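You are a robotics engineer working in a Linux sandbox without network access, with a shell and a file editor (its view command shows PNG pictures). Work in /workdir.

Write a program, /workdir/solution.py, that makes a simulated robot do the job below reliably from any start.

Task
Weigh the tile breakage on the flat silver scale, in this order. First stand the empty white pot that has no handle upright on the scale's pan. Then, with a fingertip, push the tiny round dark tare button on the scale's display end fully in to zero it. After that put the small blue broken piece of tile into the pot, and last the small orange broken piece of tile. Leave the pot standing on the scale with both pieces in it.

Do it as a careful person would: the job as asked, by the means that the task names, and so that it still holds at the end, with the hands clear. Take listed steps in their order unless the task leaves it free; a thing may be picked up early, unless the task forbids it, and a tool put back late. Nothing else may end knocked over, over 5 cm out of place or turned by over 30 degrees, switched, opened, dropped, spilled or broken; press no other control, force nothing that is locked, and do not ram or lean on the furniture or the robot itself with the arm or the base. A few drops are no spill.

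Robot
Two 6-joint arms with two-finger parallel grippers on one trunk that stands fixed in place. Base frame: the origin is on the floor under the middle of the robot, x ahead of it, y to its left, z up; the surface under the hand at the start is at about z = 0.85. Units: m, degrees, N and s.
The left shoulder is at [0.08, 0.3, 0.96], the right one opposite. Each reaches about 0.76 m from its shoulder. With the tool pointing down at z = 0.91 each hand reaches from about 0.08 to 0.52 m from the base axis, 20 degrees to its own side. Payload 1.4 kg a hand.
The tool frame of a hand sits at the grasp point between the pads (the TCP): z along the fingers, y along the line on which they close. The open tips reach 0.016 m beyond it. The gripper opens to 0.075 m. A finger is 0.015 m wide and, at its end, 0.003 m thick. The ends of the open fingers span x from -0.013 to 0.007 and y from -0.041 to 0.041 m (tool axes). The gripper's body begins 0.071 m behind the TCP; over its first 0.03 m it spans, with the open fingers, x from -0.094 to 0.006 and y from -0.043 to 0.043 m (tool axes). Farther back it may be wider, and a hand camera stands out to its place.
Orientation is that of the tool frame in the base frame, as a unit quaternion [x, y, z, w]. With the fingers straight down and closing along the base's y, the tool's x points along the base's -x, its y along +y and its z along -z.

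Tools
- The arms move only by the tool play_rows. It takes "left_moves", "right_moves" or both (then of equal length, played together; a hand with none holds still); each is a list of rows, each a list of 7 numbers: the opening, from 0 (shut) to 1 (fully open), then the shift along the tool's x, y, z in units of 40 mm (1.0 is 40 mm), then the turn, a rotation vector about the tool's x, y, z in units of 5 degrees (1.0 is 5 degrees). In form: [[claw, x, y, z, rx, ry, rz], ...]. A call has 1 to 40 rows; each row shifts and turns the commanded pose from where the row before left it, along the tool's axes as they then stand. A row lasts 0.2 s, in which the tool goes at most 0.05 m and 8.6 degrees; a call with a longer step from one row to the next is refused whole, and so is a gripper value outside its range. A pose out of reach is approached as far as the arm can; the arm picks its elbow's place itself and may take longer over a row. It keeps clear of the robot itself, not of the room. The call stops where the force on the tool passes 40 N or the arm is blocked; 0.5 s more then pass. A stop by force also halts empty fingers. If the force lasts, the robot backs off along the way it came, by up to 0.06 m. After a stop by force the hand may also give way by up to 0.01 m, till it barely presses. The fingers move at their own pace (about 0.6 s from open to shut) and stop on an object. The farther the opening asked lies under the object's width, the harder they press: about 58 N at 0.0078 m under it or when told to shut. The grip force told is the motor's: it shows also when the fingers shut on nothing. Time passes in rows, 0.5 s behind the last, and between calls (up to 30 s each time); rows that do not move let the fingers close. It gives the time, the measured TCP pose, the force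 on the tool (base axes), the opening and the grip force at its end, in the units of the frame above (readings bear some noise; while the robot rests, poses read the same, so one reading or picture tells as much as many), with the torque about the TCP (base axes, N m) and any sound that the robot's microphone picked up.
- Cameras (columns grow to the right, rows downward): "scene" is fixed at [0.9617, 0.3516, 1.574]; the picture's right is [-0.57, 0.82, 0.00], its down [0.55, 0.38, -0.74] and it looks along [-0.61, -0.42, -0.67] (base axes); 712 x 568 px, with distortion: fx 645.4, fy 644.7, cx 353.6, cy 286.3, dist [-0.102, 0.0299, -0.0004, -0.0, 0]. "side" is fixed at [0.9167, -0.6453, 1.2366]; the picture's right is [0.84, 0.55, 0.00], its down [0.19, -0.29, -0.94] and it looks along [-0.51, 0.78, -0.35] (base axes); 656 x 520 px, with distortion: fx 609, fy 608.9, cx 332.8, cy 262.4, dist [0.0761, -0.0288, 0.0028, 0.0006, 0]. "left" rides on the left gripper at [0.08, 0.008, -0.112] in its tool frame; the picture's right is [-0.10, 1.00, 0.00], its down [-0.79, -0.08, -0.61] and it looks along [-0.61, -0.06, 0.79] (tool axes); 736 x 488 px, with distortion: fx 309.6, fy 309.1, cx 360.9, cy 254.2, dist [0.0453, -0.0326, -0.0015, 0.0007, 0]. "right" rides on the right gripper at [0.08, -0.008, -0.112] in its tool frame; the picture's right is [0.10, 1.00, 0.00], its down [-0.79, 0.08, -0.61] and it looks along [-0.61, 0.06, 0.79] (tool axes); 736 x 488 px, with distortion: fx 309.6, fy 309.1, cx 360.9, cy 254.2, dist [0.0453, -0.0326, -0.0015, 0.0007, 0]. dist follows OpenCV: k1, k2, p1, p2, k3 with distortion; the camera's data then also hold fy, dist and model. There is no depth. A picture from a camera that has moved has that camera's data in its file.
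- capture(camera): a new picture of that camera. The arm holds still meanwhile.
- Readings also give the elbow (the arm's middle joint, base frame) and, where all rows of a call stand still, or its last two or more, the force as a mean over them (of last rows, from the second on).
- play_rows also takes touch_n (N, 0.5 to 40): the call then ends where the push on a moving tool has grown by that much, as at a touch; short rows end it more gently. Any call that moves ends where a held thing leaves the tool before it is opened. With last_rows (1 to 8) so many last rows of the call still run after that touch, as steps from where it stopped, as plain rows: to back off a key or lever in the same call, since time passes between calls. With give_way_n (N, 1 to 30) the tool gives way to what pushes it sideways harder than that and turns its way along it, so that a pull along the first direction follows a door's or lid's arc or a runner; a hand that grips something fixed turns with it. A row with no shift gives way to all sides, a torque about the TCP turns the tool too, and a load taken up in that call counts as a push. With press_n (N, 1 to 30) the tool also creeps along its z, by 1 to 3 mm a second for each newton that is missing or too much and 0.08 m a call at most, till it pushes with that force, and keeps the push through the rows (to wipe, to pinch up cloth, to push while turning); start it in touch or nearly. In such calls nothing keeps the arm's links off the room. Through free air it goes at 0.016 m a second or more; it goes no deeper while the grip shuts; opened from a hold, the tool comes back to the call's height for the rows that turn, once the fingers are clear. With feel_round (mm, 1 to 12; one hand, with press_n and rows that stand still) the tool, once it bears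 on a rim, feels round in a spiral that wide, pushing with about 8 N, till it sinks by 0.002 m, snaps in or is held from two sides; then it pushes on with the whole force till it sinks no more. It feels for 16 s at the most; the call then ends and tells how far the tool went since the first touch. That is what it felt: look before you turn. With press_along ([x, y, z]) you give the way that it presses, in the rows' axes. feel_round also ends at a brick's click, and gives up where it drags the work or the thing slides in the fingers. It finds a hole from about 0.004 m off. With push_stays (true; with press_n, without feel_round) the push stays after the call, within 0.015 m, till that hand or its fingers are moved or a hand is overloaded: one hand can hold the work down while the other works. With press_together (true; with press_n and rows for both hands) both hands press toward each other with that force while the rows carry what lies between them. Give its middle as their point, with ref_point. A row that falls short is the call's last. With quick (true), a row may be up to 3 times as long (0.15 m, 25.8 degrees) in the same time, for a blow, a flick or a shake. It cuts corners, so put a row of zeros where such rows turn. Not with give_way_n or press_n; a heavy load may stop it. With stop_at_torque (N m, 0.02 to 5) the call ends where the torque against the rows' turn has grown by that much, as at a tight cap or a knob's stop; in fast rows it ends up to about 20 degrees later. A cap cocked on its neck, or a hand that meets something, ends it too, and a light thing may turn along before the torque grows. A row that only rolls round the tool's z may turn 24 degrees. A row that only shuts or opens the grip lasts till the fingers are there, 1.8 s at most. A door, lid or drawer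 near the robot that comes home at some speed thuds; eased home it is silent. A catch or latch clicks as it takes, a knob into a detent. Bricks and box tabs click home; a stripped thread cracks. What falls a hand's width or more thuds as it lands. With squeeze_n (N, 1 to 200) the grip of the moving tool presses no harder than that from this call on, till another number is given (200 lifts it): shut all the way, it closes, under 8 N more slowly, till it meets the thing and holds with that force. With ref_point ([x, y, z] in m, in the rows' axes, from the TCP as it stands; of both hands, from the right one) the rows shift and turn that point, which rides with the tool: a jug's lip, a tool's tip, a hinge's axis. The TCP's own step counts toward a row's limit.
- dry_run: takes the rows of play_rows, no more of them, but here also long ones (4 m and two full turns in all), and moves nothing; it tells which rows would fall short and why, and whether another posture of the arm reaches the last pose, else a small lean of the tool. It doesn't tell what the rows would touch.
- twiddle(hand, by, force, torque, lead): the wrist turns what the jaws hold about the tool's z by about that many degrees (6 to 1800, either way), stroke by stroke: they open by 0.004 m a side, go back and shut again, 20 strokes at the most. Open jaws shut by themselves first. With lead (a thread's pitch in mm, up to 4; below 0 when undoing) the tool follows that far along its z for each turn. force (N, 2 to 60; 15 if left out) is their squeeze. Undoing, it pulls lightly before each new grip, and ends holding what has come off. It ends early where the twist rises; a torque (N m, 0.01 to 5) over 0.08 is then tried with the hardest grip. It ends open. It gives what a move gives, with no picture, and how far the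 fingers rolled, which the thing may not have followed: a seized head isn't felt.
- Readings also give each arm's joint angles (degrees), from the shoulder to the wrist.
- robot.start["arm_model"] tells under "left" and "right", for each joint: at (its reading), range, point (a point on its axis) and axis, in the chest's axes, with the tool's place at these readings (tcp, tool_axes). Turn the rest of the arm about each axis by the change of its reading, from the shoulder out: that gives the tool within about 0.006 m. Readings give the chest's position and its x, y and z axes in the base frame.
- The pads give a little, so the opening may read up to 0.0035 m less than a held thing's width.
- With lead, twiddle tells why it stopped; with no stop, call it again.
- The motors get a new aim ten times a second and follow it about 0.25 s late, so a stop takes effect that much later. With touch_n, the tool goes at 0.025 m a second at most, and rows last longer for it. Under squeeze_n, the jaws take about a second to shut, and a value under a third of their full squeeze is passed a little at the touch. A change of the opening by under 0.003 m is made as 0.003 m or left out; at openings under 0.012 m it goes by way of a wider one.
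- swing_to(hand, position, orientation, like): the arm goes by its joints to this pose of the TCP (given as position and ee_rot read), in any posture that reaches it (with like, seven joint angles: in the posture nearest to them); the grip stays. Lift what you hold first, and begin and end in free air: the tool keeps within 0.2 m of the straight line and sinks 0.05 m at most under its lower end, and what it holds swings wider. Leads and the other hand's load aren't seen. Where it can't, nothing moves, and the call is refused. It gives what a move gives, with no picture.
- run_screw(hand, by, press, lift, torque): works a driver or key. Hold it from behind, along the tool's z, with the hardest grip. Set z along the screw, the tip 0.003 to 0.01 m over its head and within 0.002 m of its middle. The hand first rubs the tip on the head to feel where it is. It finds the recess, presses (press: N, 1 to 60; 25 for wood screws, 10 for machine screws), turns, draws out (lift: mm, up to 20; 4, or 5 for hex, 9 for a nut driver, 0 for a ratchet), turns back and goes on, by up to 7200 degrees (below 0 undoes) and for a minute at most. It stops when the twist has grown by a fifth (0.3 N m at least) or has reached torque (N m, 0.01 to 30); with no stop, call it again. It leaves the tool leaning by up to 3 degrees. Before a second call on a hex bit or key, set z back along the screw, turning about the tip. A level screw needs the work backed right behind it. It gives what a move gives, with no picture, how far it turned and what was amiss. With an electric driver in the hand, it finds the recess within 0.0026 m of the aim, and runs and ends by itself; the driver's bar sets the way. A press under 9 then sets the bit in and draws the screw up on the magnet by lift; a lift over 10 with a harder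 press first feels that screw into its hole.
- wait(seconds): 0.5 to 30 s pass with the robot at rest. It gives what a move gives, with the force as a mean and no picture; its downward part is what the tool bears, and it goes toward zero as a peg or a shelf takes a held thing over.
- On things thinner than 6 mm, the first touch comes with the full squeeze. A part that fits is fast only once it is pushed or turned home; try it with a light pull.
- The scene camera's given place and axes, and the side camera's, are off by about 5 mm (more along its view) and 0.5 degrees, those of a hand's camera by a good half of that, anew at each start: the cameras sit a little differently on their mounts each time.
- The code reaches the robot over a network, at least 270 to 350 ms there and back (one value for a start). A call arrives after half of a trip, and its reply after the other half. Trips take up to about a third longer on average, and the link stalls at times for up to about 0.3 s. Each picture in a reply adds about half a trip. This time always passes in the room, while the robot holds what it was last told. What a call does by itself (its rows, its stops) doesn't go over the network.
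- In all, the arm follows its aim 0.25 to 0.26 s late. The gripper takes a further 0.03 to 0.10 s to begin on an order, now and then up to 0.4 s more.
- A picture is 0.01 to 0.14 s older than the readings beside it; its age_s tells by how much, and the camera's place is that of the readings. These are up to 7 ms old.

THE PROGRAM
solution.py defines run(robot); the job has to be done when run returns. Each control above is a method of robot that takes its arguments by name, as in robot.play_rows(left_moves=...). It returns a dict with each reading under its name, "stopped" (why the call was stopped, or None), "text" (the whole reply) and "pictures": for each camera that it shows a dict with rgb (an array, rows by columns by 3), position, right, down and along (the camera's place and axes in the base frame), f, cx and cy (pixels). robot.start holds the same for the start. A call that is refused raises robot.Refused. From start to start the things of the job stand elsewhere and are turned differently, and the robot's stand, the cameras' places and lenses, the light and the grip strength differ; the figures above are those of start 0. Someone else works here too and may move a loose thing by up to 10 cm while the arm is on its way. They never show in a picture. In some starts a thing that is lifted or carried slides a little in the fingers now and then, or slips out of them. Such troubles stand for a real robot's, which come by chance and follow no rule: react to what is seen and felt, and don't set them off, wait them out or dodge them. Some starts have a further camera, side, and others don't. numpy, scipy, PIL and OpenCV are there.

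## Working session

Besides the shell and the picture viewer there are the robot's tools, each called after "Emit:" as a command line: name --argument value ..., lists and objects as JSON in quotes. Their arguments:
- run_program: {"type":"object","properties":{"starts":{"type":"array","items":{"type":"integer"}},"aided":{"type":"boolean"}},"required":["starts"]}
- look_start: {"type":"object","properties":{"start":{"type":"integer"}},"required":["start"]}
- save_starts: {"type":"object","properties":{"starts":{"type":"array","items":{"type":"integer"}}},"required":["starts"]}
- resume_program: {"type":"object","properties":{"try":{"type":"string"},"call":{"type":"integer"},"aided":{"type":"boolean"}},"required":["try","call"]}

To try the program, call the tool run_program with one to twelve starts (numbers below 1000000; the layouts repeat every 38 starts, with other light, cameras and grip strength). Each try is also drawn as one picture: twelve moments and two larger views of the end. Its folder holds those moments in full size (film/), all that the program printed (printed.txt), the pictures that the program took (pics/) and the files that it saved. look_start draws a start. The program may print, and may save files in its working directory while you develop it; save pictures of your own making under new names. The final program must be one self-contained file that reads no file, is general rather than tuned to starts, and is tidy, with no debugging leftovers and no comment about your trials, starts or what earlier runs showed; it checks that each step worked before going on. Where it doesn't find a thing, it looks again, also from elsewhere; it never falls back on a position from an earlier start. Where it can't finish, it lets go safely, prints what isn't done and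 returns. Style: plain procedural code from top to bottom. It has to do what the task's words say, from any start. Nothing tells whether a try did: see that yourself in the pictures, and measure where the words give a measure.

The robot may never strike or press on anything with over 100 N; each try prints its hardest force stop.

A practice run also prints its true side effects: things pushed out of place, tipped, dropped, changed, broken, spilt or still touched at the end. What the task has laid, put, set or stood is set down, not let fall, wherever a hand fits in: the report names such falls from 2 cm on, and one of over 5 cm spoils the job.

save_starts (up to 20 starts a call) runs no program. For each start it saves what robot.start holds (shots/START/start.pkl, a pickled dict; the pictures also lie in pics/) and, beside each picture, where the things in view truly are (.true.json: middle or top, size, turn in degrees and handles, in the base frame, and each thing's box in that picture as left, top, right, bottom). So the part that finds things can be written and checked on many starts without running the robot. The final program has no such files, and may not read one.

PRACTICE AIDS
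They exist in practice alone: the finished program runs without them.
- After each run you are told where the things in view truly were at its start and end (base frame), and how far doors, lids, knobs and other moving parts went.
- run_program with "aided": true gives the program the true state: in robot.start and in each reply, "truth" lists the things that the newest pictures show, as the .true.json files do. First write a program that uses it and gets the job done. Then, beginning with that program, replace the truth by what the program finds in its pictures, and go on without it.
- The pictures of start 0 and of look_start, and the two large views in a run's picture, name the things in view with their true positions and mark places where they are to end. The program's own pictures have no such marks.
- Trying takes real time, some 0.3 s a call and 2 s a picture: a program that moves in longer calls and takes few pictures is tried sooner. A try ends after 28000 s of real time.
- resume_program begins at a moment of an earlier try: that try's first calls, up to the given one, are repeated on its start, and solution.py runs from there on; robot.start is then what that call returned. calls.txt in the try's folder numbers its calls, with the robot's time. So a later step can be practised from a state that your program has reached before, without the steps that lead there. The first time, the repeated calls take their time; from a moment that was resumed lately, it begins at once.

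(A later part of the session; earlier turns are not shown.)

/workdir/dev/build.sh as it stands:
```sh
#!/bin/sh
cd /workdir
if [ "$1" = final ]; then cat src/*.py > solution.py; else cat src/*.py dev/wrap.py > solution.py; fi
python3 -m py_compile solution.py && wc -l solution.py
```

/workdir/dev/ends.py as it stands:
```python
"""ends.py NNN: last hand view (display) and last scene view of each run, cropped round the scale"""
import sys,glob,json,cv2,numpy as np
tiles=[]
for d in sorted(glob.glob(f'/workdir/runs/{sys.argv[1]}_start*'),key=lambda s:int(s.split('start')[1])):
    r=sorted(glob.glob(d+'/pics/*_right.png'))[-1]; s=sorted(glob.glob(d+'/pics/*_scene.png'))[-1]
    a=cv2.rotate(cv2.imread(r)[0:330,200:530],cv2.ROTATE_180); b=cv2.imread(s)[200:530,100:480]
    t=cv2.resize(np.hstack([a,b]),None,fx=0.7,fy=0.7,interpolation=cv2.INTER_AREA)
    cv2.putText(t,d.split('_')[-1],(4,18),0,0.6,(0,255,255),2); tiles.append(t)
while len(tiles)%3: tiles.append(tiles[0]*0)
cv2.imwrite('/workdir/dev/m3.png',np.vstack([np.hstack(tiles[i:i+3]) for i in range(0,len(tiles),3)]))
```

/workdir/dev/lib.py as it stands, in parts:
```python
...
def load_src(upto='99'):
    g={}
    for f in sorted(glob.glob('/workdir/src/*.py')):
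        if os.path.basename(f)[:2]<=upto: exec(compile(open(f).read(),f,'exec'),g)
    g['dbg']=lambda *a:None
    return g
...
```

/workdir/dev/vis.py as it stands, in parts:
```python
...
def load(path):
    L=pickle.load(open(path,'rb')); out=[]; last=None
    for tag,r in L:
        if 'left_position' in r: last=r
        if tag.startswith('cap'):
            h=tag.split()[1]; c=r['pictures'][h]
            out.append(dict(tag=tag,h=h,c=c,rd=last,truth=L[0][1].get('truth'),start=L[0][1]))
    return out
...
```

Emit:
run_program --starts '[335,336,337,338,339,340,341]' --aided false

```text
start 335: the program ran to its end; ended at 243 s after 144 calls; force stops 0; side effects: none; picture: runs/025_start335/film.png
truly, at the start (base frame, m): mixing pot middle [0.59, 0.167, 0.908], turned -103.0 degrees; kitchen scale pan top [0.608, -0.1, 0.868], turned -90.0 degrees; kitchen scale tare button middle [0.504, -0.155, 0.869], slid to -0.0 (shut 0.0, open 0.002); broken tile piece middle [0.552, -0.265, 0.859], turned -151.0 degrees; broken tile piece middle [0.613, -0.372, 0.859], turned -76.0 degrees; kitchen scale middle [0.59, -0.1, 0.859], turned -90.0 degrees; tool drawer middle [0.688, 0.425, 0.698], slid to 0.0 (shut 0.0, open 0.36); cloth drawer middle [0.688, -0.12, 0.698], slid to 0.0 (shut 0.0, open 0.36); sanding block middle [0.8, -0.42, 0.865], turned -5.0 degrees; flower tile middle [0.82, -0.2, 0.859], turned -92.0 degrees; hand mould middle [0.84, 0.27, 0.867], turned -90.0 degrees
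truly, at the end (base frame, m): mixing pot middle [0.624, -0.096, 0.926], turned -130.0 degrees; kitchen scale pan top [0.608, -0.1, 0.868], turned -90.0 degrees; kitchen scale tare button middle [0.504, -0.155, 0.869], slid to -0.0 (shut 0.0, open 0.002)
truly, parts that move: kitchen scale tare button slides from 0 (shut) to 2 (open) mm: -0 at the start, -0 to 2 on the way, -0 at the end; tool drawer slides from 0 (shut) to 360 (open) mm: 0 at the start, 0 to 0 on the way, 0 at the end; cloth drawer slides from 0 (shut) to 360 (open) mm: 0 at the start, 0 to 0 on the way, 0 at the end; sample drawer slides from 0 (shut) to 360 (open) mm: 0 at the start, 0 to 0 on the way, 0 at the end
Setback: the fingers missed the orange piece

start 336: the program ran to its end; ended at 202 s after 122 calls; force stops 0; side effects: none; picture: runs/025_start336/film.png
truly, at the start (base frame, m): mixing pot middle [0.606, 0.139, 0.908], turned -152.0 degrees; kitchen scale pan top [0.608, -0.05, 0.868], turned -90.0 degrees; kitchen scale tare button middle [0.504, -0.105, 0.869], slid to -0.0 (shut 0.0, open 0.002); broken tile piece middle [0.49, -0.249, 0.859], turned -169.0 degrees; broken tile piece middle [0.631, -0.301, 0.859], turned -57.0 degrees; kitchen scale middle [0.59, -0.05, 0.859], turned -90.0 degrees; tool drawer middle [0.688, 0.475, 0.698], slid to 0.0 (shut 0.0, open 0.36); sanding block middle [0.8, -0.37, 0.865], turned -5.0 degrees; cloth drawer middle [0.688, -0.07, 0.698], slid to 0.0 (shut 0.0, open 0.36); sample drawer middle [0.688, -0.54, 0.698], slid to 0.0 (shut 0.0, open 0.36); sponge middle [0.79, -0.5, 0.866]; hand mould middle [0.84, 0.32, 0.867], turned -90.0 degrees
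truly, at the end (base frame, m): mixing pot middle [0.61, -0.048, 0.926], turned -177.0 degrees; kitchen scale pan top [0.608, -0.05, 0.868], turned -90.0 degrees; kitchen scale tare button middle [0.504, -0.105, 0.869], slid to -0.0 (shut 0.0, open 0.002); broken tile piece middle [0.606, -0.038, 0.899], turned 54.0 degrees
truly, parts that move: kitchen scale tare button slides from 0 (shut) to 2 (open) mm: -0 at the start, -0 to 2 on the way, -0 at the end; tool drawer slides from 0 (shut) to 360 (open) mm: 0 at the start, 0 to 0 on the way, 0 at the end; cloth drawer slides from 0 (shut) to 360 (open) mm: 0 at the start, 0 to 0 on the way, 0 at the end; sample drawer slides from 0 (shut) to 360 (open) mm: 0 at the start, 0 to 0 on the way, 0 at the end

start 337: the program ran to its end; ended at 222 s after 132 calls; force stops 0; side effects: none; picture: runs/025_start337/film.png
truly, at the start (base frame, m): mixing pot middle [0.512, 0.29, 0.908], turned -58.0 degrees; kitchen scale pan top [0.558, -0.05, 0.868], turned -90.0 degrees; kitchen scale tare button middle [0.454, -0.105, 0.869], slid to -0.0 (shut 0.0, open 0.002); broken tile piece middle [0.456, -0.206, 0.859], turned -121.0 degrees; broken tile piece middle [0.63, -0.331, 0.859], turned 176.0 degrees; kitchen scale middle [0.54, -0.05, 0.859], turned -90.0 degrees; sanding block middle [0.75, -0.37, 0.865], turned -5.0 degrees; cloth drawer middle [0.638, -0.07, 0.698], slid to 0.0 (shut 0.0, open 0.36); sample drawer middle [0.638, -0.54, 0.698], slid to 0.0 (shut 0.0, open 0.36); sponge middle [0.74, -0.5, 0.866]; flower tile middle [0.77, -0.15, 0.859], turned -92.0 degrees; tool drawer middle [0.638, 0.475, 0.698], slid to 0.0 (shut 0.0, open 0.36); paint brush middle [0.57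, -0.7, 0.858], turned -85.0 degrees
truly, at the end (base frame, m): mixing pot middle [0.567, -0.05, 0.926], turned -94.0 degrees; kitchen scale tare button middle [0.454, -0.105, 0.869], slid to -0.0 (shut 0.0, open 0.002); broken tile piece middle [0.57, -0.049, 0.899], turned -154.0 degrees; paint brush middle [0.57, -0.7, 0.858], turned -85.0 degrees
truly, parts that move: kitchen scale tare button slides from 0 (shut) to 2 (open) mm: -0 at the start, -0 to 2 on the way, -0 at the end; cloth drawer slides from 0 (shut) to 360 (open) mm: 0 at the start, 0 to 0 on the way, 0 at the end; sample drawer slides from 0 (shut) to 360 (open) mm: 0 at the start, 0 to 0 on the way, 0 at the end; tool drawer slides from 0 (shut) to 360 (open) mm: 0 at the start, 0 to 0 on the way, 0 at the end
Setback: the pot is no longer where it was

start 338: the program ran to its end; ended at 215 s after 124 calls; force stops 0; side effects: none; picture: runs/025_start338/film.png
truly, at the start (base frame, m): mixing pot middle [0.509, 0.261, 0.908], turned 8.0 degrees; kitchen scale pan top [0.558, 0.0, 0.868], turned -90.0 degrees; kitchen scale tare button middle [0.454, -0.055, 0.869], slid to -0.0 (shut 0.0, open 0.002); broken tile piece middle [0.512, -0.168, 0.859], turned -76.0 degrees; broken tile piece middle [0.526, -0.31, 0.859], turned -93.0 degrees; kitchen scale middle [0.54, 0.0, 0.859], turned -90.0 degrees; sanding block middle [0.75, -0.32, 0.865], turned -5.0 degrees; sample drawer middle [0.638, -0.49, 0.698], slid to 0.0 (shut 0.0, open 0.36); sponge middle [0.74, -0.45, 0.866]; paint brush middle [0.57, -0.65, 0.858], turned -85.0 degrees; cloth drawer middle [0.638, -0.02, 0.698], slid to 0.0 (shut 0.0, open 0.36); flower tile middle [0.77, -0.1,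 0.859], turned -92.0 degrees; tool drawer middle [0.638, 0.525, 0.698], slid to 0.0 (shut 0.0, open 0.36)
truly, at the end (base frame, m): mixing pot middle [0.575, 0.004, 0.926], turned -23.0 degrees; kitchen scale tare button middle [0.454, -0.055, 0.869], slid to -0.0 (shut 0.0, open 0.002); broken tile piece middle [0.579, 0.003, 0.899], turned 27.0 degrees; paint brush middle [0.57, -0.65, 0.858], turned -85.0 degrees
truly, parts that move: kitchen scale tare button slides from 0 (shut) to 2 (open) mm: -0 at the start, -0 to 2 on the way, -0 at the end; sample drawer slides from 0 (shut) to 360 (open) mm: 0 at the start, 0 to 0 on the way, 0 at the end; cloth drawer slides from 0 (shut) to 360 (open) mm: 0 at the start, 0 to 0 on the way, 0 at the end; tool drawer slides from 0 (shut) to 360 (open) mm: 0 at the start, 0 to 0 on the way, 0 at the end

start 339: the program ran to its end; ended at 217 s after 127 calls; force stops 0; side effects: none; picture: runs/025_start339/film.png
truly, at the start (base frame, m): mixing pot middle [0.503, 0.227, 0.908], turned -173.0 degrees; kitchen scale pan top [0.558, 0.0, 0.868], turned -90.0 degrees; kitchen scale tare button middle [0.454, -0.055, 0.869], slid to -0.0 (shut 0.0, open 0.002); broken tile piece middle [0.491, -0.146, 0.859], turned -161.0 degrees; broken tile piece middle [0.63, -0.296, 0.859], turned 46.0 degrees; kitchen scale middle [0.54, 0.0, 0.859], turned -90.0 degrees; sanding block middle [0.75, -0.32, 0.865], turned -5.0 degrees; sample drawer middle [0.638, -0.49, 0.698], slid to 0.0 (shut 0.0, open 0.36); sponge middle [0.74, -0.45, 0.866]; paint brush middle [0.57, -0.65, 0.858], turned -85.0 degrees; cloth drawer middle [0.638, -0.02, 0.698], slid to 0.0 (shut 0.0, open 0.36); flower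 tile middle [0.77, -0.1, 0.859], turned -92.0 degrees; tool drawer middle [0.638, 0.525, 0.698], slid to 0.0 (shut 0.0, open 0.36)
truly, at the end (base frame, m): mixing pot middle [0.563, 0.003, 0.926], turned 158.0 degrees; kitchen scale pan top [0.558, 0.0, 0.868], turned -90.0 degrees; kitchen scale tare button middle [0.454, -0.055, 0.869], slid to -0.0 (shut 0.0, open 0.002); broken tile piece middle [0.565, 0.012, 0.899], turned 44.0 degrees; paint brush middle [0.57, -0.65, 0.858], turned -85.0 degrees
truly, parts that move: kitchen scale tare button slides from 0 (shut) to 2 (open) mm: -0 at the start, -0 to 2 on the way, -0 at the end; sample drawer slides from 0 (shut) to 360 (open) mm: 0 at the start, 0 to 0 on the way, 0 at the end; cloth drawer slides from 0 (shut) to 360 (open) mm: 0 at the start, 0 to 0 on the way, 0 at the end; tool drawer slides from 0 (shut) to 360 (open) mm: 0 at the start, 0 to 0 on the way, 0 at the end

start 340: the program ran to its end; ended at 216 s after 129 calls; force stops 0; side effects: none; picture: runs/025_start340/film.png
truly, at the start (base frame, m): mixing pot middle [0.511, 0.244, 0.908], turned 148.0 degrees; kitchen scale pan top [0.608, -0.05, 0.868], turned -90.0 degrees; kitchen scale tare button middle [0.504, -0.105, 0.869], slid to -0.0 (shut 0.0, open 0.002); broken tile piece middle [0.56, -0.183, 0.859], turned 79.0 degrees; broken tile piece middle [0.614, -0.366, 0.859], turned -164.0 degrees; kitchen scale middle [0.59, -0.05, 0.859], turned -90.0 degrees; sanding block middle [0.8, -0.37, 0.865], turned -5.0 degrees; cloth drawer middle [0.688, -0.07, 0.698], slid to 0.0 (shut 0.0, open 0.36); sample drawer middle [0.688, -0.54, 0.698], slid to 0.0 (shut 0.0, open 0.36); sponge middle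 [0.79, -0.5, 0.866]; flower tile middle [0.82, -0.15, 0.859], turned -92.0 degrees
truly, at the end (base frame, m): mixing pot middle [0.621, -0.049, 0.926], turned 107.0 degrees; kitchen scale tare button middle [0.504, -0.105, 0.869], slid to -0.0 (shut 0.0, open 0.002); broken tile piece middle [0.616, -0.065, 0.893], turned -176.0 degrees
truly, parts that move: kitchen scale tare button slides from 0 (shut) to 2 (open) mm: -0 at the start, -0 to 2 on the way, -0 at the end; cloth drawer slides from 0 (shut) to 360 (open) mm: 0 at the start, 0 to 0 on the way, 0 at the end; sample drawer slides from 0 (shut) to 360 (open) mm: 0 at the start, 0 to 0 on the way, 0 at the end; tool drawer slides from 0 (shut) to 360 (open) mm: 0 at the start, 0 to 0 on the way, 0 at the end

start 341: the program ran to its end; ended at 208 s after 124 calls; force stops 0; side effects: none; picture: runs/025_start341/film.png
truly, at the start (base frame, m): mixing pot middle [0.527, 0.152, 0.908], turned 23.0 degrees; kitchen scale pan top [0.508, -0.05, 0.868], turned -90.0 degrees; kitchen scale tare button middle [0.404, -0.105, 0.869], slid to -0.0 (shut 0.0, open 0.002); broken tile piece middle [0.377, -0.234, 0.859], turned 120.0 degrees; broken tile piece middle [0.528, -0.297, 0.859], turned -28.0 degrees; kitchen scale middle [0.49, -0.05, 0.859], turned -90.0 degrees; tool drawer middle [0.588, 0.475, 0.698], slid to 0.0 (shut 0.0, open 0.36); hand mould middle [0.74, 0.32, 0.867], turned -90.0 degrees; ring stencil middle [0.73, 0.1, 0.883], turned -86.0 degrees; sanding block middle [0.7, -0.37, 0.865], turned -5.0 degrees; cloth drawer middle [0.588, -0.07, 0.698], slid to 0.0 (shut 0.0, open 0.36); unpressed blue-faced cake middle [0.72, 0.55, 0.863], turned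 -87.0 degrees; sample drawer middle [0.588, -0.54, 0.698], slid to 0.0 (shut 0.0, open 0.36); sponge middle [0.69, -0.5, 0.866]; flower tile middle [0.72, -0.15, 0.859], turned -92.0 degrees
truly, at the end (base frame, m): mixing pot middle [0.513, -0.049, 0.926], turned -3.0 degrees; kitchen scale tare button middle [0.404, -0.105, 0.869], slid to -0.0 (shut 0.0, open 0.002); broken tile piece middle [0.509, -0.037, 0.899], turned 65.0 degrees; paint brush middle [0.52, -0.7, 0.858], turned -85.0 degrees
truly, parts that move: kitchen scale tare button slides from 0 (shut) to 2 (open) mm: -0 at the start, -0 to 2 on the way, -0 at the end; tool drawer slides from 0 (shut) to 360 (open) mm: 0 at the start, 0 to 0 on the way, 0 at the end; cloth drawer slides from 0 (shut) to 360 (open) mm: 0 at the start, 0 to 0 on the way, 0 at the end; sample drawer slides from 0 (shut) to 360 (open) mm: 0 at the start, 0 to 0 on the way, 0 at the end
```

```bash
cd /workdir && python3 dev/ends.py '02[45]' && grep -H . runs/02[2-5]_*/printed.txt | sed 's#runs/##; s#/printed.txt##'; ls runs/025_start335/pics | tr '\n' ' '; echo; grep -n capture runs/025_start335/calls.txt | tail -28 | tr '\n' ';'
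```

```text
022_start307:Setback: the pot is no longer where it was
022_start309:Setback: the pot is no longer where it was
023_start316:Setback: the pot is no longer where it was
023_start319:Setback: the pot is no longer where it was
023_start324:Setback: the pot is no longer where it was
024_start328:Setback: the pot is no longer where it was
024_start329:Setback: the pot is no longer where it was
024_start334:Setback: the pot is no longer where it was
025_start335:Setback: the fingers missed the orange piece
025_start337:Setback: the pot is no longer where it was
000_left.json 000_left.png 000_right.json 000_right.png 000_scene.json 000_scene.png 000_side.json 000_side.png 008_scene.json 008_scene.png 009_side.json 009_side.png 012_right.json 012_right.png 013_right.json 013_right.png 016_left.json 016_left.png 021_left.json 021_left.png 024_left.json 024_left.png 028_left.json 028_left.png 037_right.json 037_right.png 041_right.json 041_right.png 048_right.json 048_right.png 056_right.json 056_right.png 061_right.json 061_right.png 065_right.json 065_right.png 068_right.json 068_right.png 076_right.json 076_right.png 078_right.json 078_right.png 083_right.json 083_right.png 088_right.json 088_right.png 093_right.json 093_right.png 096_right.json 096_right.png 102_right.json 102_right.png 105_right.json 105_right.png 112_right.json 112_right.png 113_scene.json 113_scene.png 114_side.json 114_side.png 116_right.json 116_right.png 121_right.json 121_right.png 124_right.json 124_right.png 133_right.json 133_right.png 135_right.json 135_right.png 137_right.json 137_right.png 141_right.json 141_right.png 145_right.json 145_right.png 151_right.json 151_right.png 154_right.json 154_right.png 159_right.json 159_right.png 162_right.json 162_right.png 168_right.json 168_right.png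 169_scene.json 169_scene.png 170_side.json 170_side.png 
52:52 99.6 s capture;55:55 102.6 s capture;61:61 115.2 s capture;63:63 118.2 s capture;67:67 125.6 s capture;71:71 129.9 s capture;75:75 136.6 s capture;78:78 140.9 s capture;83:83 146.3 s capture;86:86 149.7 s capture;92:92 158.7 s capture;93:93 159.8 s capture;94:94 160.2 s capture;96:96 163.4 s capture;100:100 171.2 s capture;103:103 174.6 s capture;110:110 190.4 s capture;112:112 194.0 s capture;114:114 196.7 s capture;117:117 203.7 s capture;121:121 208.3 s capture;126:126 215.9 s capture;129:129 221.2 s capture;133:133 225.1 s capture;136:136 228.3 s capture;141:141 237.2 s capture;142:142 238.2 s capture;143:143 238.7 s capture;
```

View /workdir/dev/m3.png

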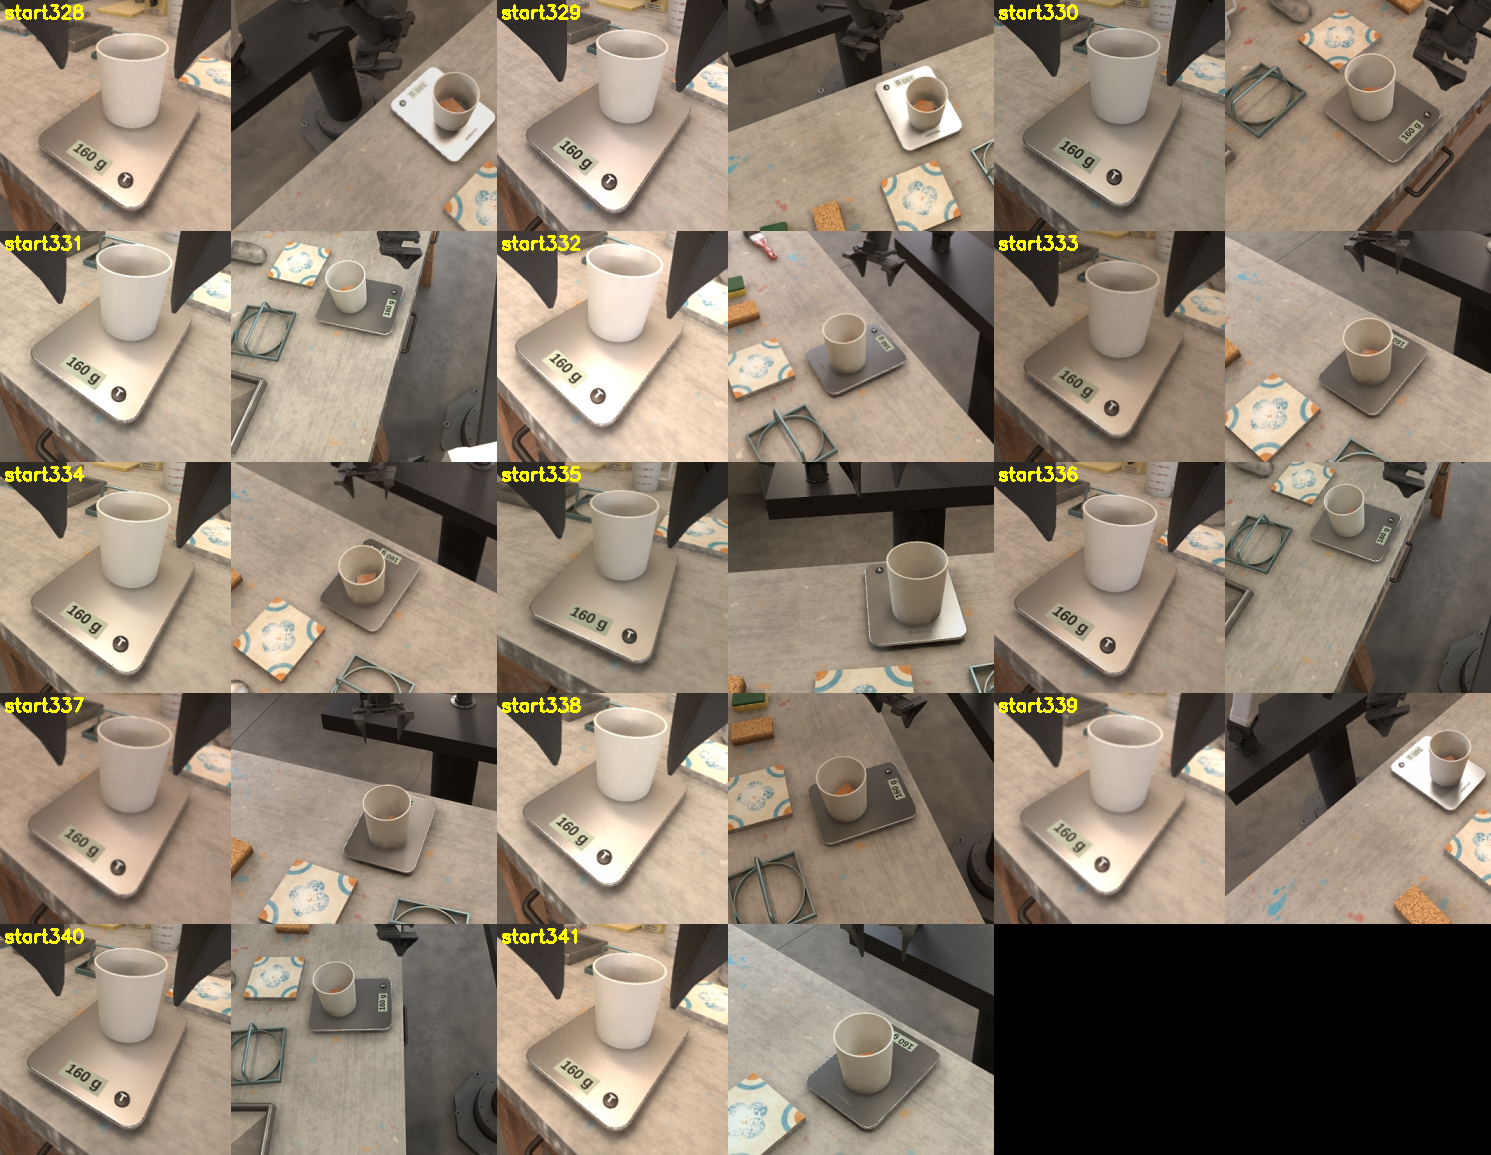

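```bash
cd /workdir && python3 - <<'E'
import cv2,numpy as np,json
d='runs/025_start335/pics/'
t=[]
for n in ('116','121','124','133','135','137','141','145','151'):
    im=cv2.rotate(cv2.imread(d+n+'_right.png'),cv2.ROTATE_180)
    im=im[60:488,100:636].copy()
    cv2.putText(im,n,(5,25),0,0.8,(0,255,255),2); t.append(im)
cv2.imwrite('dev/m1.png',np.vstack([np.hstack(t[i:i+3]) for i in (0,3,6)]))
E
sed -n 94,120p runs/025_start335/calls.txt | cut -c1-100 | tr '\n' ';'
```

```text
94 160.2 s capture;95 163.1 s play_rows;96 163.4 s capture;97 165.7 s play_rows;98 168.7 s play_rows;99 170.9 s play_rows;100 171.2 s capture;101 173.2 s play_rows;102 174.2 s play_rows;103 174.6 s capture;104 178.0 s play_rows;105 179.6 s play_rows;106 181.0 s play_rows;107 183.4 s play_rows;108 186.1 s play_rows;109 190.1 s play_rows;110 190.4 s capture;111 193.7 s play_rows;112 194.0 s capture;113 196.4 s play_rows;114 196.7 s capture;115 201.2 s play_rows;116 203.4 s play_rows;117 203.7 s capture;118 205.7 s play_rows;119 207.0 s play_rows;120 208.0 s play_rows;
```

View /workdir/dev/m1.png

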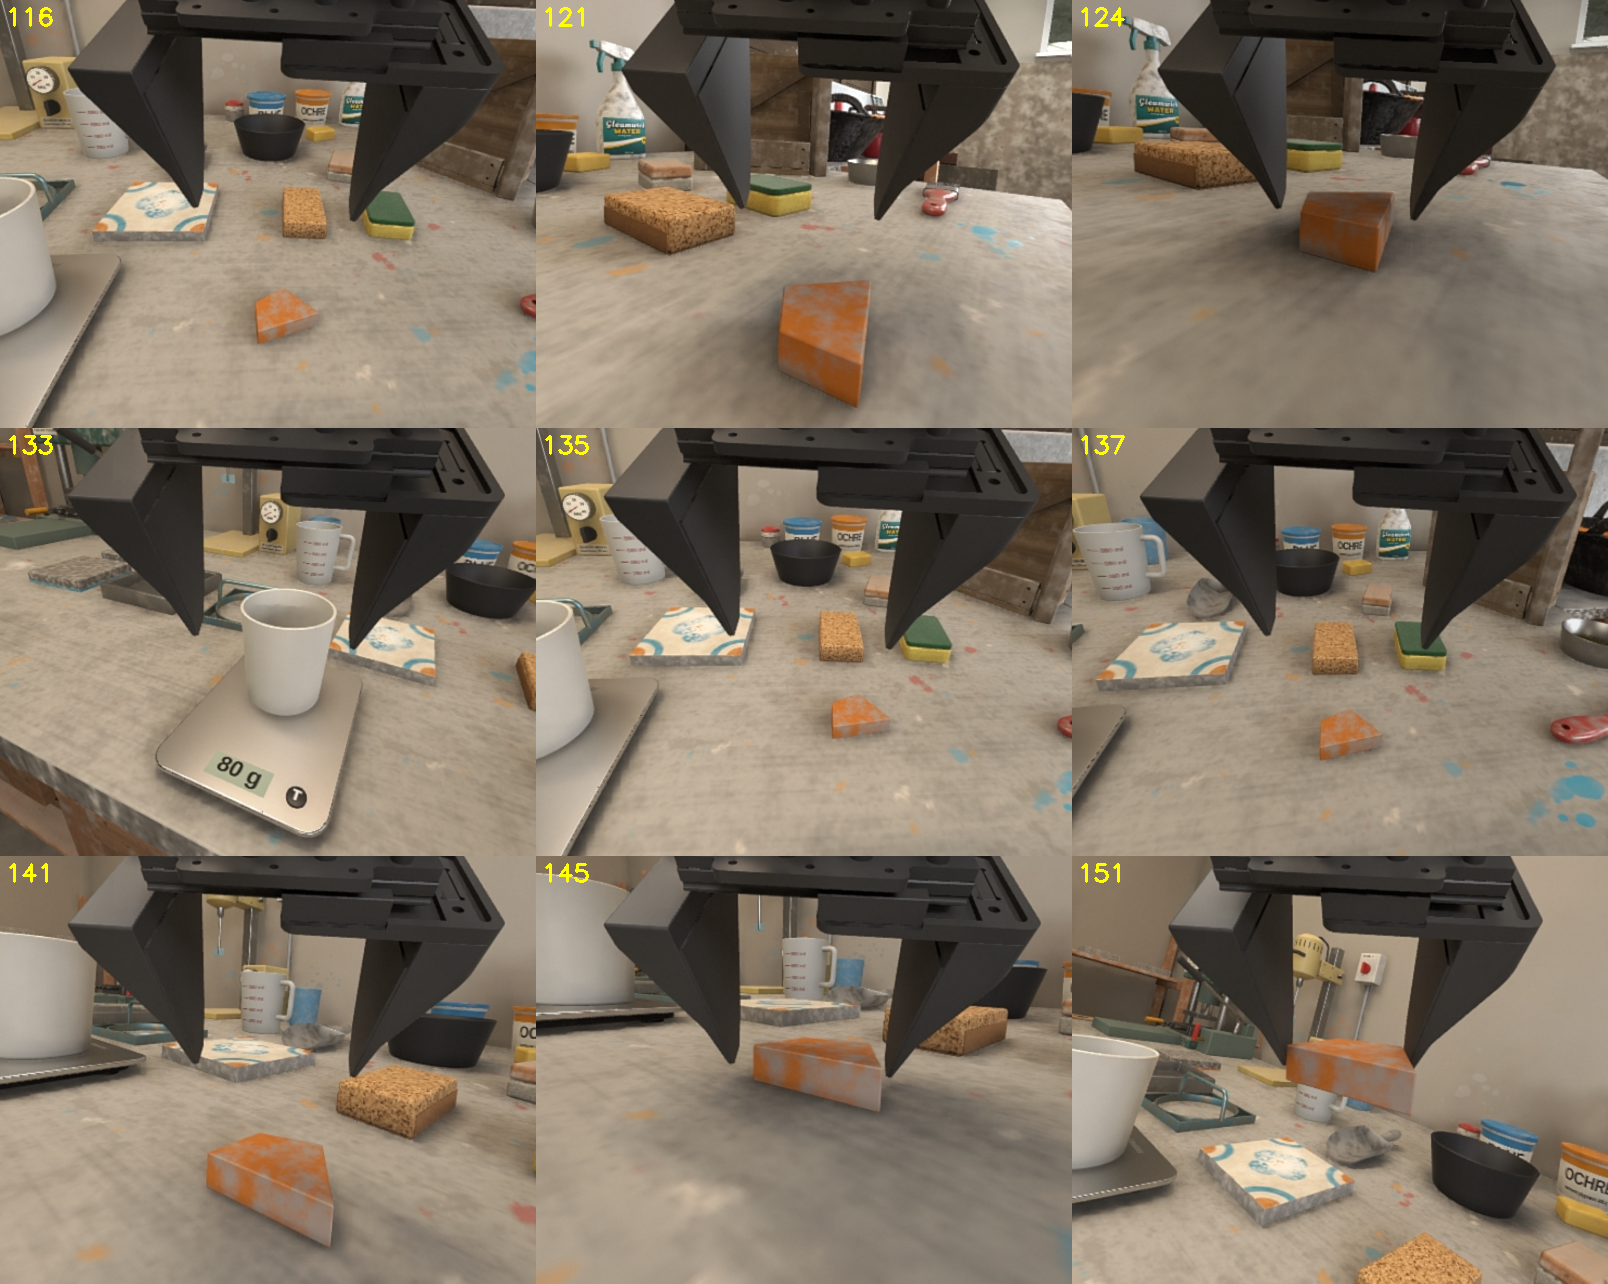

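```bash
cd /workdir && cat runs/025_start335/pics/124_right.json | head -c 700; echo; sed -n 1,40p dev/lib.py; sed -n 1,60p dev/wrap.py
```

```text
{"position": [0.5392, -0.253, 0.9016], "right": [0.8316, 0.5489, -0.0849], "down": [0.1595, -0.0894, 0.9832], "along": [0.5321, -0.8311, -0.1618], "f": 309.6, "cx": 360.9, "cy": 254.2, "fy": 309.1, "dist": [0.0453, -0.0326, -0.0015, 0.0007, 0], "model": "radial", "age_s": 0.038}
import glob,pickle,json,sys,time,os
def load_src(upto='99'):
    g={}
    for f in sorted(glob.glob('/workdir/src/*.py')):
        if os.path.basename(f)[:2]<=upto: exec(compile(open(f).read(),f,'exec'),g)
    g['dbg']=lambda *a:None
    return g
def truth_of(s):
    T={}
    for f in sorted(glob.glob(f'/workdir/shots/{s}/pics/*.true.json')):
        for t in json.load(open(f))['things']: T.setdefault((t['name'],tuple(t.get('centre',t.get('top')))),t)
    return list(T.values())

import numpy as np, cv2
from types import SimpleNamespace
class Replay:
    """Feeds look() from a log."""
    def __init__(s,G,run):
        s.G=G; s.L=pickle.load(open(f'/workdir/runs/{run}/log.pkl','rb')); s.start=s.L[0][2]
        s.rig=SimpleNamespace(robot=s,reading=s.start,arms={h:G['arm_of'](s.start,h) for h in('left','right')},mounts={h:SimpleNamespace(pose=np.zeros(6),quality=0.0) for h in('left','right')})
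    def capture(s,camera): return s.cur
    def views(s,cams=('left','right','scene','side')):
        for i,(n,k,r) in enumerate(s.L):
            if n=='capture':
                s.cur=r
                if k['camera'] in cams:
                    v=s.G['look'](s.rig,k['camera']); p=r['pictures'][k['camera']]
                    v.rgb=cv2.undistort(p['rgb'],v.lens,np.array(p['dist'],float)); v.truth=r.get('truth'); v.gap=s.rig.reading.get(k['camera']+'_finger_gap')
                    yield i,k['camera'],v
            elif 'left_position' in r: s.rig.reading=r
def overlay(G,v,outline,pose,size=260,zoom=1.5,text=''):
    m=G['draw_marks'](v,outline,pose); o,c,vis=G['nearest_lines'](v,m,1.5)
    ctr=m.at.mean(0); A=np.array([[zoom,0,size*zoom/2-zoom*ctr[0]],[0,zoom,size*zoom/2-zoom*ctr[1]]])
    im=cv2.warpAffine(np.ascontiguousarray(v.rgb[...,::-1]),A,(int(size*zoom),)*2,flags=cv2.INTER_CUBIC)
    for a,oo,cc,vv in zip(m.at,o,c,vis):
        p=A@np.r_[a,1]; col=(255,0,255) if not vv else (0,255,0) if cc*np.exp(-.5*(oo/1.2)**2)>0.5 else (0,0,255)
        cv2.circle(im,(int(p[0]*16),int(p[1]*16)),20,col,-1,cv2.LINE_AA,4)
    cv2.putText(im,text,(3,14),0,0.45,(0,255,255),1,cv2.LINE_AA)
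    return im
def sheet(tiles,cols,out='/workdir/dev/m1.png'):


# ---- development wrapper
import pickle as _pk, time as _tm, sys as _sys, traceback as _tb
_LOG=[]
_NOTES=[]
def dbg(*a):
    _NOTES.append(f'[{len(_LOG)-1}] '+' '.join(str(np.round(x,4).tolist()) if isinstance(x,(np.ndarray,float,np.floating)) else str(x) for x in a))
class _Spy:
    def __init__(s,r): s._r=r; s.start=r.start; s.Refused=r.Refused
    def __getattr__(s,n):
        f=getattr(s._r,n)
        def g(**k):
            r=f(**k); _LOG.append((n,k,r))
            if r.get('stopped'): dbg('STOPPED',r['stopped'])
            if 'heard' in r.get('text',''): dbg('HEARD',[l for l in r['text'].split('\n') if 'heard' in l])
            return r
        return g
_FITS=[]; _SH=piece_shapes('blue',FACES)
def _trace(name,show):
    f=globals()[name]
    def g(*a,**k):
        try: r=f(*a,**k)
        except Setback as e:
            dbg(name,'SETBACK',e); raise
        s=show(r,*a,**k)
        if s is not None: dbg(name,*s)
        return r
    globals()[name]=g
def _showfit(r,view,outline,guess,*a,**k):
    who=_sys._getframe(2).f_code.co_name
    if who=='<listcomp>': who=_sys._getframe(3).f_code.co_name
    if who=='search': return None
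    nm=outline.__name__.split('_')[0]
    if nm=='outline':
        cl=dict(zip(outline.__code__.co_freevars,[c.cell_contents for c in outline.__closure__]))
        k=[np.allclose(sh.vertices,cl['vertices']) for sh in _SH].index(True)
        nm=cl['colour']+['','F','E2','E3','E4','E5'][k]
    _FITS.append((len(_LOG)-1,who,nm,guess,r[0],r[1],view.position,view.axes))
    return (who,nm,'q %.2f'%r[1],'moved',np.round((r[0]-guess)[:3]*1000,1),'yaw %.1f'%np.degrees(r[0][3]-guess[3]),'lean',np.round(np.degrees(r[0][4:]),1))
_trace('fit',_showfit)
_trace('search',lambda r,v,t,*a:(t.name,[(np.round(p[:2],3).tolist(),round(float(q),2)) for p,q,_ in best_first(r)[:3]]))
_trace('same_figures',lambda r,a,b:(r,float(cv2.matchTemplate(a,b[4:-4,4:-4],cv2.TM_CCOEFF_NORMED).max()),'std',float(a.std()),float(b.std())))
_trace('plan_pinch',lambda r,rig,p:('open',r[2],'tilt %.0f'%np.degrees(np.arccos(-r[1][2,2])),'roll %.0f'%np.degrees(np.arcsin(r[1][2,1])),'dir %.0f'%np.degrees(np.arctan2(r[1][1,1],r[1][0,1]))))
_trace('deepest_place',lambda r,a,b:(r,'lowest',r[2]+a[:,2].min(),r[2]+b[:,2].min()))
_trace('set_fingers',lambda r,rig,h,o:(h,o,gap(rig,h)) if o==0 else None)
_trace('close_in',lambda r,rig,h,t,*a,**k:(t.name,'tilt %.0f'%np.degrees(np.arccos(-tool_pose(rig,h)[1][2,2]))))
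_trace('pot_is_on_pan',lambda r,rig,v:(r,rig.pot.seen is not None and relative(rig.scale.seen,placed(rig.pot.seen,-POT_HEIGHT*UP))-PAN_MIDDLE))
def _stay(r,view,e):
    sh=grid(0.09,0.003); sc=scores(view,lambda eye:pot_outline(eye)[48:],e,sh@axes_of(e).T,2.5)
    return ('best %.2f near %.2f'%(sc.max(),sc[np.linalg.norm(sh,axis=1)<0.012].max()),)
_trace('check_pot_stays',_stay)
_trace('fell_beside_pot',lambda r,*a:(r,))
_run=run
def run(robot):
    _LOG.append(('start',{},robot.start))
    try: _run(_Spy(robot))
    except Exception: dbg(_tb.format_exc()); raise
    finally:
        _pk.dump(_LOG,open('log.pkl','wb')); _pk.dump(_FITS,open('fits.pkl','wb')); open('notes.txt','w').write('\n'.join(_NOTES)+'\n')
```

```bash
cd /workdir && dev/build.sh
```

```text
1118 solution.py
```

Emit:
run_program --starts '[335]' --aided true

```text
start 335: the program ran to its end; ended at 226 s after 130 calls; force stops 0; side effects: none; picture: runs/026_start335/film.png
truly, at the start (base frame, m): mixing pot middle [0.59, 0.167, 0.908], turned -103.0 degrees; kitchen scale pan top [0.608, -0.1, 0.868], turned -90.0 degrees; kitchen scale tare button middle [0.504, -0.155, 0.869], slid to -0.0 (shut 0.0, open 0.002); broken tile piece middle [0.552, -0.265, 0.859], turned -151.0 degrees; broken tile piece middle [0.613, -0.372, 0.859], turned -76.0 degrees; kitchen scale middle [0.59, -0.1, 0.859], turned -90.0 degrees; tool drawer middle [0.688, 0.425, 0.698], slid to 0.0 (shut 0.0, open 0.36); cloth drawer middle [0.688, -0.12, 0.698], slid to 0.0 (shut 0.0, open 0.36); sanding block middle [0.8, -0.42, 0.865], turned -5.0 degrees; flower tile middle [0.82, -0.2, 0.859], turned -92.0 degrees; hand mould middle [0.84, 0.27, 0.867], turned -90.0 degrees
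truly, at the end (base frame, m): mixing pot middle [0.617, -0.096, 0.926], turned -141.0 degrees; kitchen scale pan top [0.608, -0.1, 0.868], turned -90.0 degrees; kitchen scale tare button middle [0.504, -0.155, 0.869], slid to -0.0 (shut 0.0, open 0.002)
truly, parts that move: kitchen scale tare button slides from 0 (shut) to 2 (open) mm: -0 at the start, -0 to 2 on the way, -0 at the end; tool drawer slides from 0 (shut) to 360 (open) mm: 0 at the start, 0 to 0 on the way, 0 at the end; cloth drawer slides from 0 (shut) to 360 (open) mm: 0 at the start, 0 to 0 on the way, 0 at the end; sample drawer slides from 0 (shut) to 360 (open) mm: 0 at the start, 0 to 0 on the way, 0 at the end
Setback: the pot is no longer where it was
```

```bash
cd /workdir && dev/build.sh final && cmp solution.py dev/final_v1.py && cat > dev/grips.py <<'E'
"""grips.py PATTERN: piece relative to the fingers in the last view before each pinch (works on unaided runs)"""
import sys,glob,json,cv2,numpy as np,pickle
sys.path.insert(0,'/workdir/dev')
from lib import load_src,Replay
from types import SimpleNamespace as NS
from scipy.spatial.transform import Rotation
G=load_src()
L=pickle.load(open('/workdir/runs/026_start335/log.pkl','rb')); s=L[0][2]; p=s['pictures']['right']
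R=Rotation.from_quat(s['right_ee_rot']).as_matrix(); Cax=R.T@np.array([p[k] for k in('right','down','along')]).T; Cpos=R.T@(np.array(p['position'])-s['right_position'])
def pic(f):
    j=json.load(open(f[:-4]+'.json')); j['rgb']=cv2.imread(f)[...,::-1].copy()
    A=Rotation.from_matrix(np.array([j[k] for k in('right','down','along')]).T).as_matrix()@Cax.T
    return j,np.array(j['position'])-A@Cpos,Rotation.from_matrix(A)
for d in sorted(glob.glob(f'/workdir/runs/{sys.argv[1]}')):
    fs=sorted(glob.glob(d+'/pics/*_right.png'))
    rig=NS(arms={'right':0},mounts={'right':NS(pose=np.zeros(6),quality=0.)},leans={'right':np.zeros(2)})
    def view(f,g):
        j,pos,rot=pic(f); rig.reading={'right_position':pos,'right_ee_rot':rot.as_quat(),'right_finger_gap':g}
        rig.robot=NS(capture=lambda camera:{'pictures':{'right':j}}); return G['look'](rig,'right')
    for f in fs[1:4]: view(f,0.075)
    P=[pic(f)[1] for f in fs]
    for i,f in enumerate(fs[:-1]):
        if P[i][2]<0.888 and P[i+1][2]>0.95:
            v=view(f,0.0635); pos,ax=v.tool; best=None
            for col in('blue','orange'):
                sh=G['piece_shapes'](col,G['FACES'][:1])[0]
                r=G['fit'](v,sh.outline,np.r_[pos+ax@G['PAD']+[0,0,0.005],0,0,0],0.021,np.arange(24)*np.pi/12)
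                if r[1]>0.55 and(best is None or r[1]>best[1]): best=(*r,sh,col)
            if not best: continue
            pose,q,sh,col=best
            tip=G['relative'](pose,pos+ax@[0,0,0.015]); y=ax[:,1]@G['axes_of'](pose); z=ax[:,2]@G['axes_of'](pose); x=ax[:,0]@G['axes_of'](pose)
            print(d[-3:],f[-13:-10],col[:4],'q%.2f'%q,'tip',np.round(tip*1000).astype(int),'close dir %4.0f'%((np.degrees(np.arctan2(y[1],y[0]))%180)),'tilt %3.0f'%np.degrees(np.arccos(-z[2])),'heading x %+.1f'%(-x[0]))
E
python3 dev/grips.py '02[2-5]_start*' > dev/t0.txt; python3 - <<'E'
import sys; sys.path.insert(0,'/workdir/dev')
from lib import *
G=load_src(); sh=G['piece_shapes']('blue',G['FACES'][:1])[0]; print(np.round(sh.corners*1000,1)); print([(np.round(m*1000,1),round(np.degrees(d)),round(w,4)) for m,d,w in G['piece_grips'](sh.corners)])
E
sort -k9,9n dev/t0.txt | cat
```

```text
1058 solution.py
[[ 32.6 -22.    0. ]
 [  9.7  21.8   0. ]
 [-24.5  11.    0. ]
 [-32.5 -22.    0. ]]
[(array([-7.4, -7.8,  0. ]), 28, np.float64(0.0577)), (array([  2.5, -12.1,   0. ]), 166, np.float64(0.0633)), (array([ 6.4, -0.1,  0. ]), -90, np.float64(0.0438))]
304 123 oran q0.72 tip [  7   0 -11] close dir   90 tilt  25 heading x +0.9
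305 088 blue q0.72 tip [  8   0 -11] close dir   90 tilt  21 heading x +0.9
306 119 oran q0.71 tip [  6  -2 -11] close dir   90 tilt  20 heading x -0.9
316 137 oran q0.71 tip [  8  -1 -11] close dir   89 tilt  21 heading x +0.9
332 091 blue q0.68 tip [  9   0 -11] close dir   91 tilt  22 heading x +0.9
310 096 blue q0.70 tip [  5  -2 -10] close dir   90 tilt  19 heading x -0.9
314 118 oran q0.66 tip [  7   1 -10] close dir   91 tilt  18 heading x -1.0
320 120 oran q0.73 tip [  7   3 -10] close dir   90 tilt  25 heading x -0.9
327 085 blue q0.78 tip [ -6  -8 -10] close dir   27 tilt  26 heading x -0.4
327 119 oran q0.64 tip [  7   3 -10] close dir  108 tilt  45 heading x +0.7
329 171 oran q0.77 tip [  9  -1 -10] close dir   89 tilt  31 heading x +0.9
330 088 blue q0.72 tip [  7   1 -10] close dir   90 tilt  20 heading x -0.9
304 085 blue q0.70 tip [ 7 -3 -9] close dir   90 tilt  20 heading x +0.9
307 137 blue q0.65 tip [ 8  3 -9] close dir   91 tilt  20 heading x -0.9
307 173 oran q0.73 tip [ 7  1 -9] close dir   90 tilt  20 heading x +0.9
310 131 oran q0.72 tip [ 6  1 -9] close dir   90 tilt  29 heading x +0.9
311 084 blue q0.65 tip [ 9 -1 -9] close dir  101 tilt  19 heading x -0.9
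312 120 oran q0.70 tip [ 4  1 -9] close dir   91 tilt  42 heading x -0.7
313 083 blue q0.71 tip [ 6  0 -9] close dir   90 tilt  17 heading x +1.0
313 119 oran q0.72 tip [ 4 -1 -9] close dir   91 tilt  30 heading x -0.9
331 130 oran q0.74 tip [ 6  1 -9] close dir   90 tilt  23 heading x -0.9
333 118 oran q0.69 tip [ 7 -2 -9] close dir  100 tilt  35 heading x -0.8
337 102 blue q0.62 tip [ 6  1 -9] close dir   89 tilt  22 heading x -0.9
338 086 blue q0.71 tip [ 3 -2 -9] close dir   90 tilt  17 heading x +1.0
305 125 oran q0.74 tip [ 9  1 -8] close dir   90 tilt  20 heading x +0.9
308 102 blue q0.66 tip [ 6  1 -8] close dir   90 tilt  20 heading x +0.9
316 103 blue q0.64 tip [ 9  0 -8] close dir   90 tilt  21 heading x +0.9
318 118 oran q0.73 tip [ 5 -1 -8] close dir   90 tilt  25 heading x -0.9
319 132 blue q0.68 tip [ 8  3 -8] close dir   91 tilt  19 heading x -0.9
320 085 blue q0.69 tip [ 6  0 -8] close dir   89 tilt  22 heading x +0.9
324 144 oran q0.74 tip [ 8  1 -8] close dir   90 tilt  21 heading x -0.9
332 127 oran q0.78 tip [ 8 -1 -8] close dir   90 tilt  18 heading x +0.9
333 086 blue q0.65 tip [ 9  0 -8] close dir   90 tilt  21 heading x -0.9
340 092 blue q0.65 tip [ 7  1 -8] close dir   90 tilt  26 heading x +0.9
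340 128 oran q0.74 tip [ 7  1 -8] close dir   90 tilt  25 heading x -0.9
341 128 oran q0.75 tip [ 3  2 -8] close dir   90 tilt  18 heading x +1.0
317 118 oran q0.76 tip [ 7 -1 -7] close dir   90 tilt  26 heading x +0.9
321 125 oran q0.74 tip [ 9  0 -7] close dir   79 tilt  43 heading x +0.7
323 091 blue q0.72 tip [ 7  3 -7] close dir   90 tilt  20 heading x -0.9
324 109 blue q0.71 tip [ 7  1 -7] close dir   90 tilt  21 heading x -0.9
325 093 blue q0.72 tip [ 6  1 -7] close dir   90 tilt  22 heading x -0.9
326 094 blue q0.64 tip [ 4  1 -7] close dir   90 tilt  20 heading x -0.9
334 127 blue q0.73 tip [ 5  1 -7] close dir   91 tilt  20 heading x -0.9
335 088 blue q0.73 tip [ 7  0 -7] close dir   90 tilt  20 heading x -0.9
336 087 blue q0.73 tip [ 5  1 -7] close dir   91 tilt  19 heading x -0.9
338 123 oran q0.78 tip [ 4 -3 -7] close dir   90 tilt  16 heading x +1.0
341 093 blue q0.68 tip [ 9 -1 -7] close dir   90 tilt  18 heading x -1.0
306 084 blue q0.67 tip [ 5  0 -6] close dir   91 tilt  21 heading x -0.9
309 141 blue q0.75 tip [ 8  0 -6] close dir   90 tilt  21 heading x +0.9
314 084 blue q0.65 tip [ 6  2 -6] close dir   90 tilt  21 heading x +0.9
317 085 blue q0.71 tip [ 7  2 -6] close dir   89 tilt  22 heading x -0.9
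318 083 blue q0.66 tip [ 8 -1 -6] close dir   90 tilt  20 heading x +0.9
326 128 oran q0.74 tip [ 6 -1 -6] close dir   90 tilt  21 heading x +0.9
328 102 blue q0.68 tip [ 6  0 -6] close dir   90 tilt  20 heading x +0.9
328 134 oran q0.73 tip [ 7  0 -6] close dir   89 tilt  27 heading x +0.9
329 138 blue q0.70 tip [ 7 -2 -6] close dir   91 tilt  20 heading x -0.9
331 095 blue q0.75 tip [ 5  2 -6] close dir   90 tilt  21 heading x -0.9
337 134 oran q0.68 tip [ 6  2 -6] close dir   91 tilt  24 heading x -0.9
308 135 oran q0.78 tip [ -6 -12  -5] close dir   28 tilt  32 heading x +0.4
309 174 oran q0.77 tip [ 7  0 -5] close dir   90 tilt  17 heading x +1.0
319 168 oran q0.70 tip [ 5  0 -5] close dir   91 tilt  21 heading x -0.9
321 083 blue q0.73 tip [ 7  1 -5] close dir   90 tilt  22 heading x -0.9
322 089 blue q0.71 tip [ 7 -1 -5] close dir   90 tilt  20 heading x +0.9
330 124 oran q0.76 tip [ 6 -2 -5] close dir   90 tilt  25 heading x -0.9
334 168 oran q0.72 tip [ 7  1 -5] close dir   90 tilt  20 heading x -0.9
315 134 oran q0.73 tip [ 9  1 -4] close dir   90 tilt  21 heading x +0.9
336 124 oran q0.69 tip [ 6  2 -4] close dir  100 tilt  42 heading x +0.7
339 093 blue q0.65 tip [ 6  1 -4] close dir   91 tilt  20 heading x -0.9
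323 137 oran q0.70 tip [ 3  1 -3] close dir   90 tilt  43 heading x -0.7
335 124 oran q0.68 tip [ 6  0 -2] close dir  100 tilt  44 heading x +0.7
311 127 oran q0.72 tip [10  0 -7] close dir   90 tilt  39 heading x +0.8
312 086 blue q0.63 tip [10  0 -6] close dir   90 tilt  26 heading x +0.9
314 000 blue q0.62 tip [-28  34   8] close dir   55 tilt   1 heading x +0.8
315 103 blue q0.64 tip [10 -2 -7] close dir   91 tilt  17 heading x -1.0
322 125 oran q0.74 tip [13  0 -7] close dir   90 tilt  27 heading x +0.9
325 128 oran q0.77 tip [10  1 -9] close dir   90 tilt  24 heading x +0.9
335 145 oran q0.81 tip [-10  -6  -6] close dir   25 tilt  42 heading x -0.3
339 127 oran q0.61 tip [10 -1 -3] close dir   90 tilt  39 heading x +0.8
317 000 blue q0.57 tip [ 26 -13   1] close dir   58 tilt   3 heading x -0.8
```

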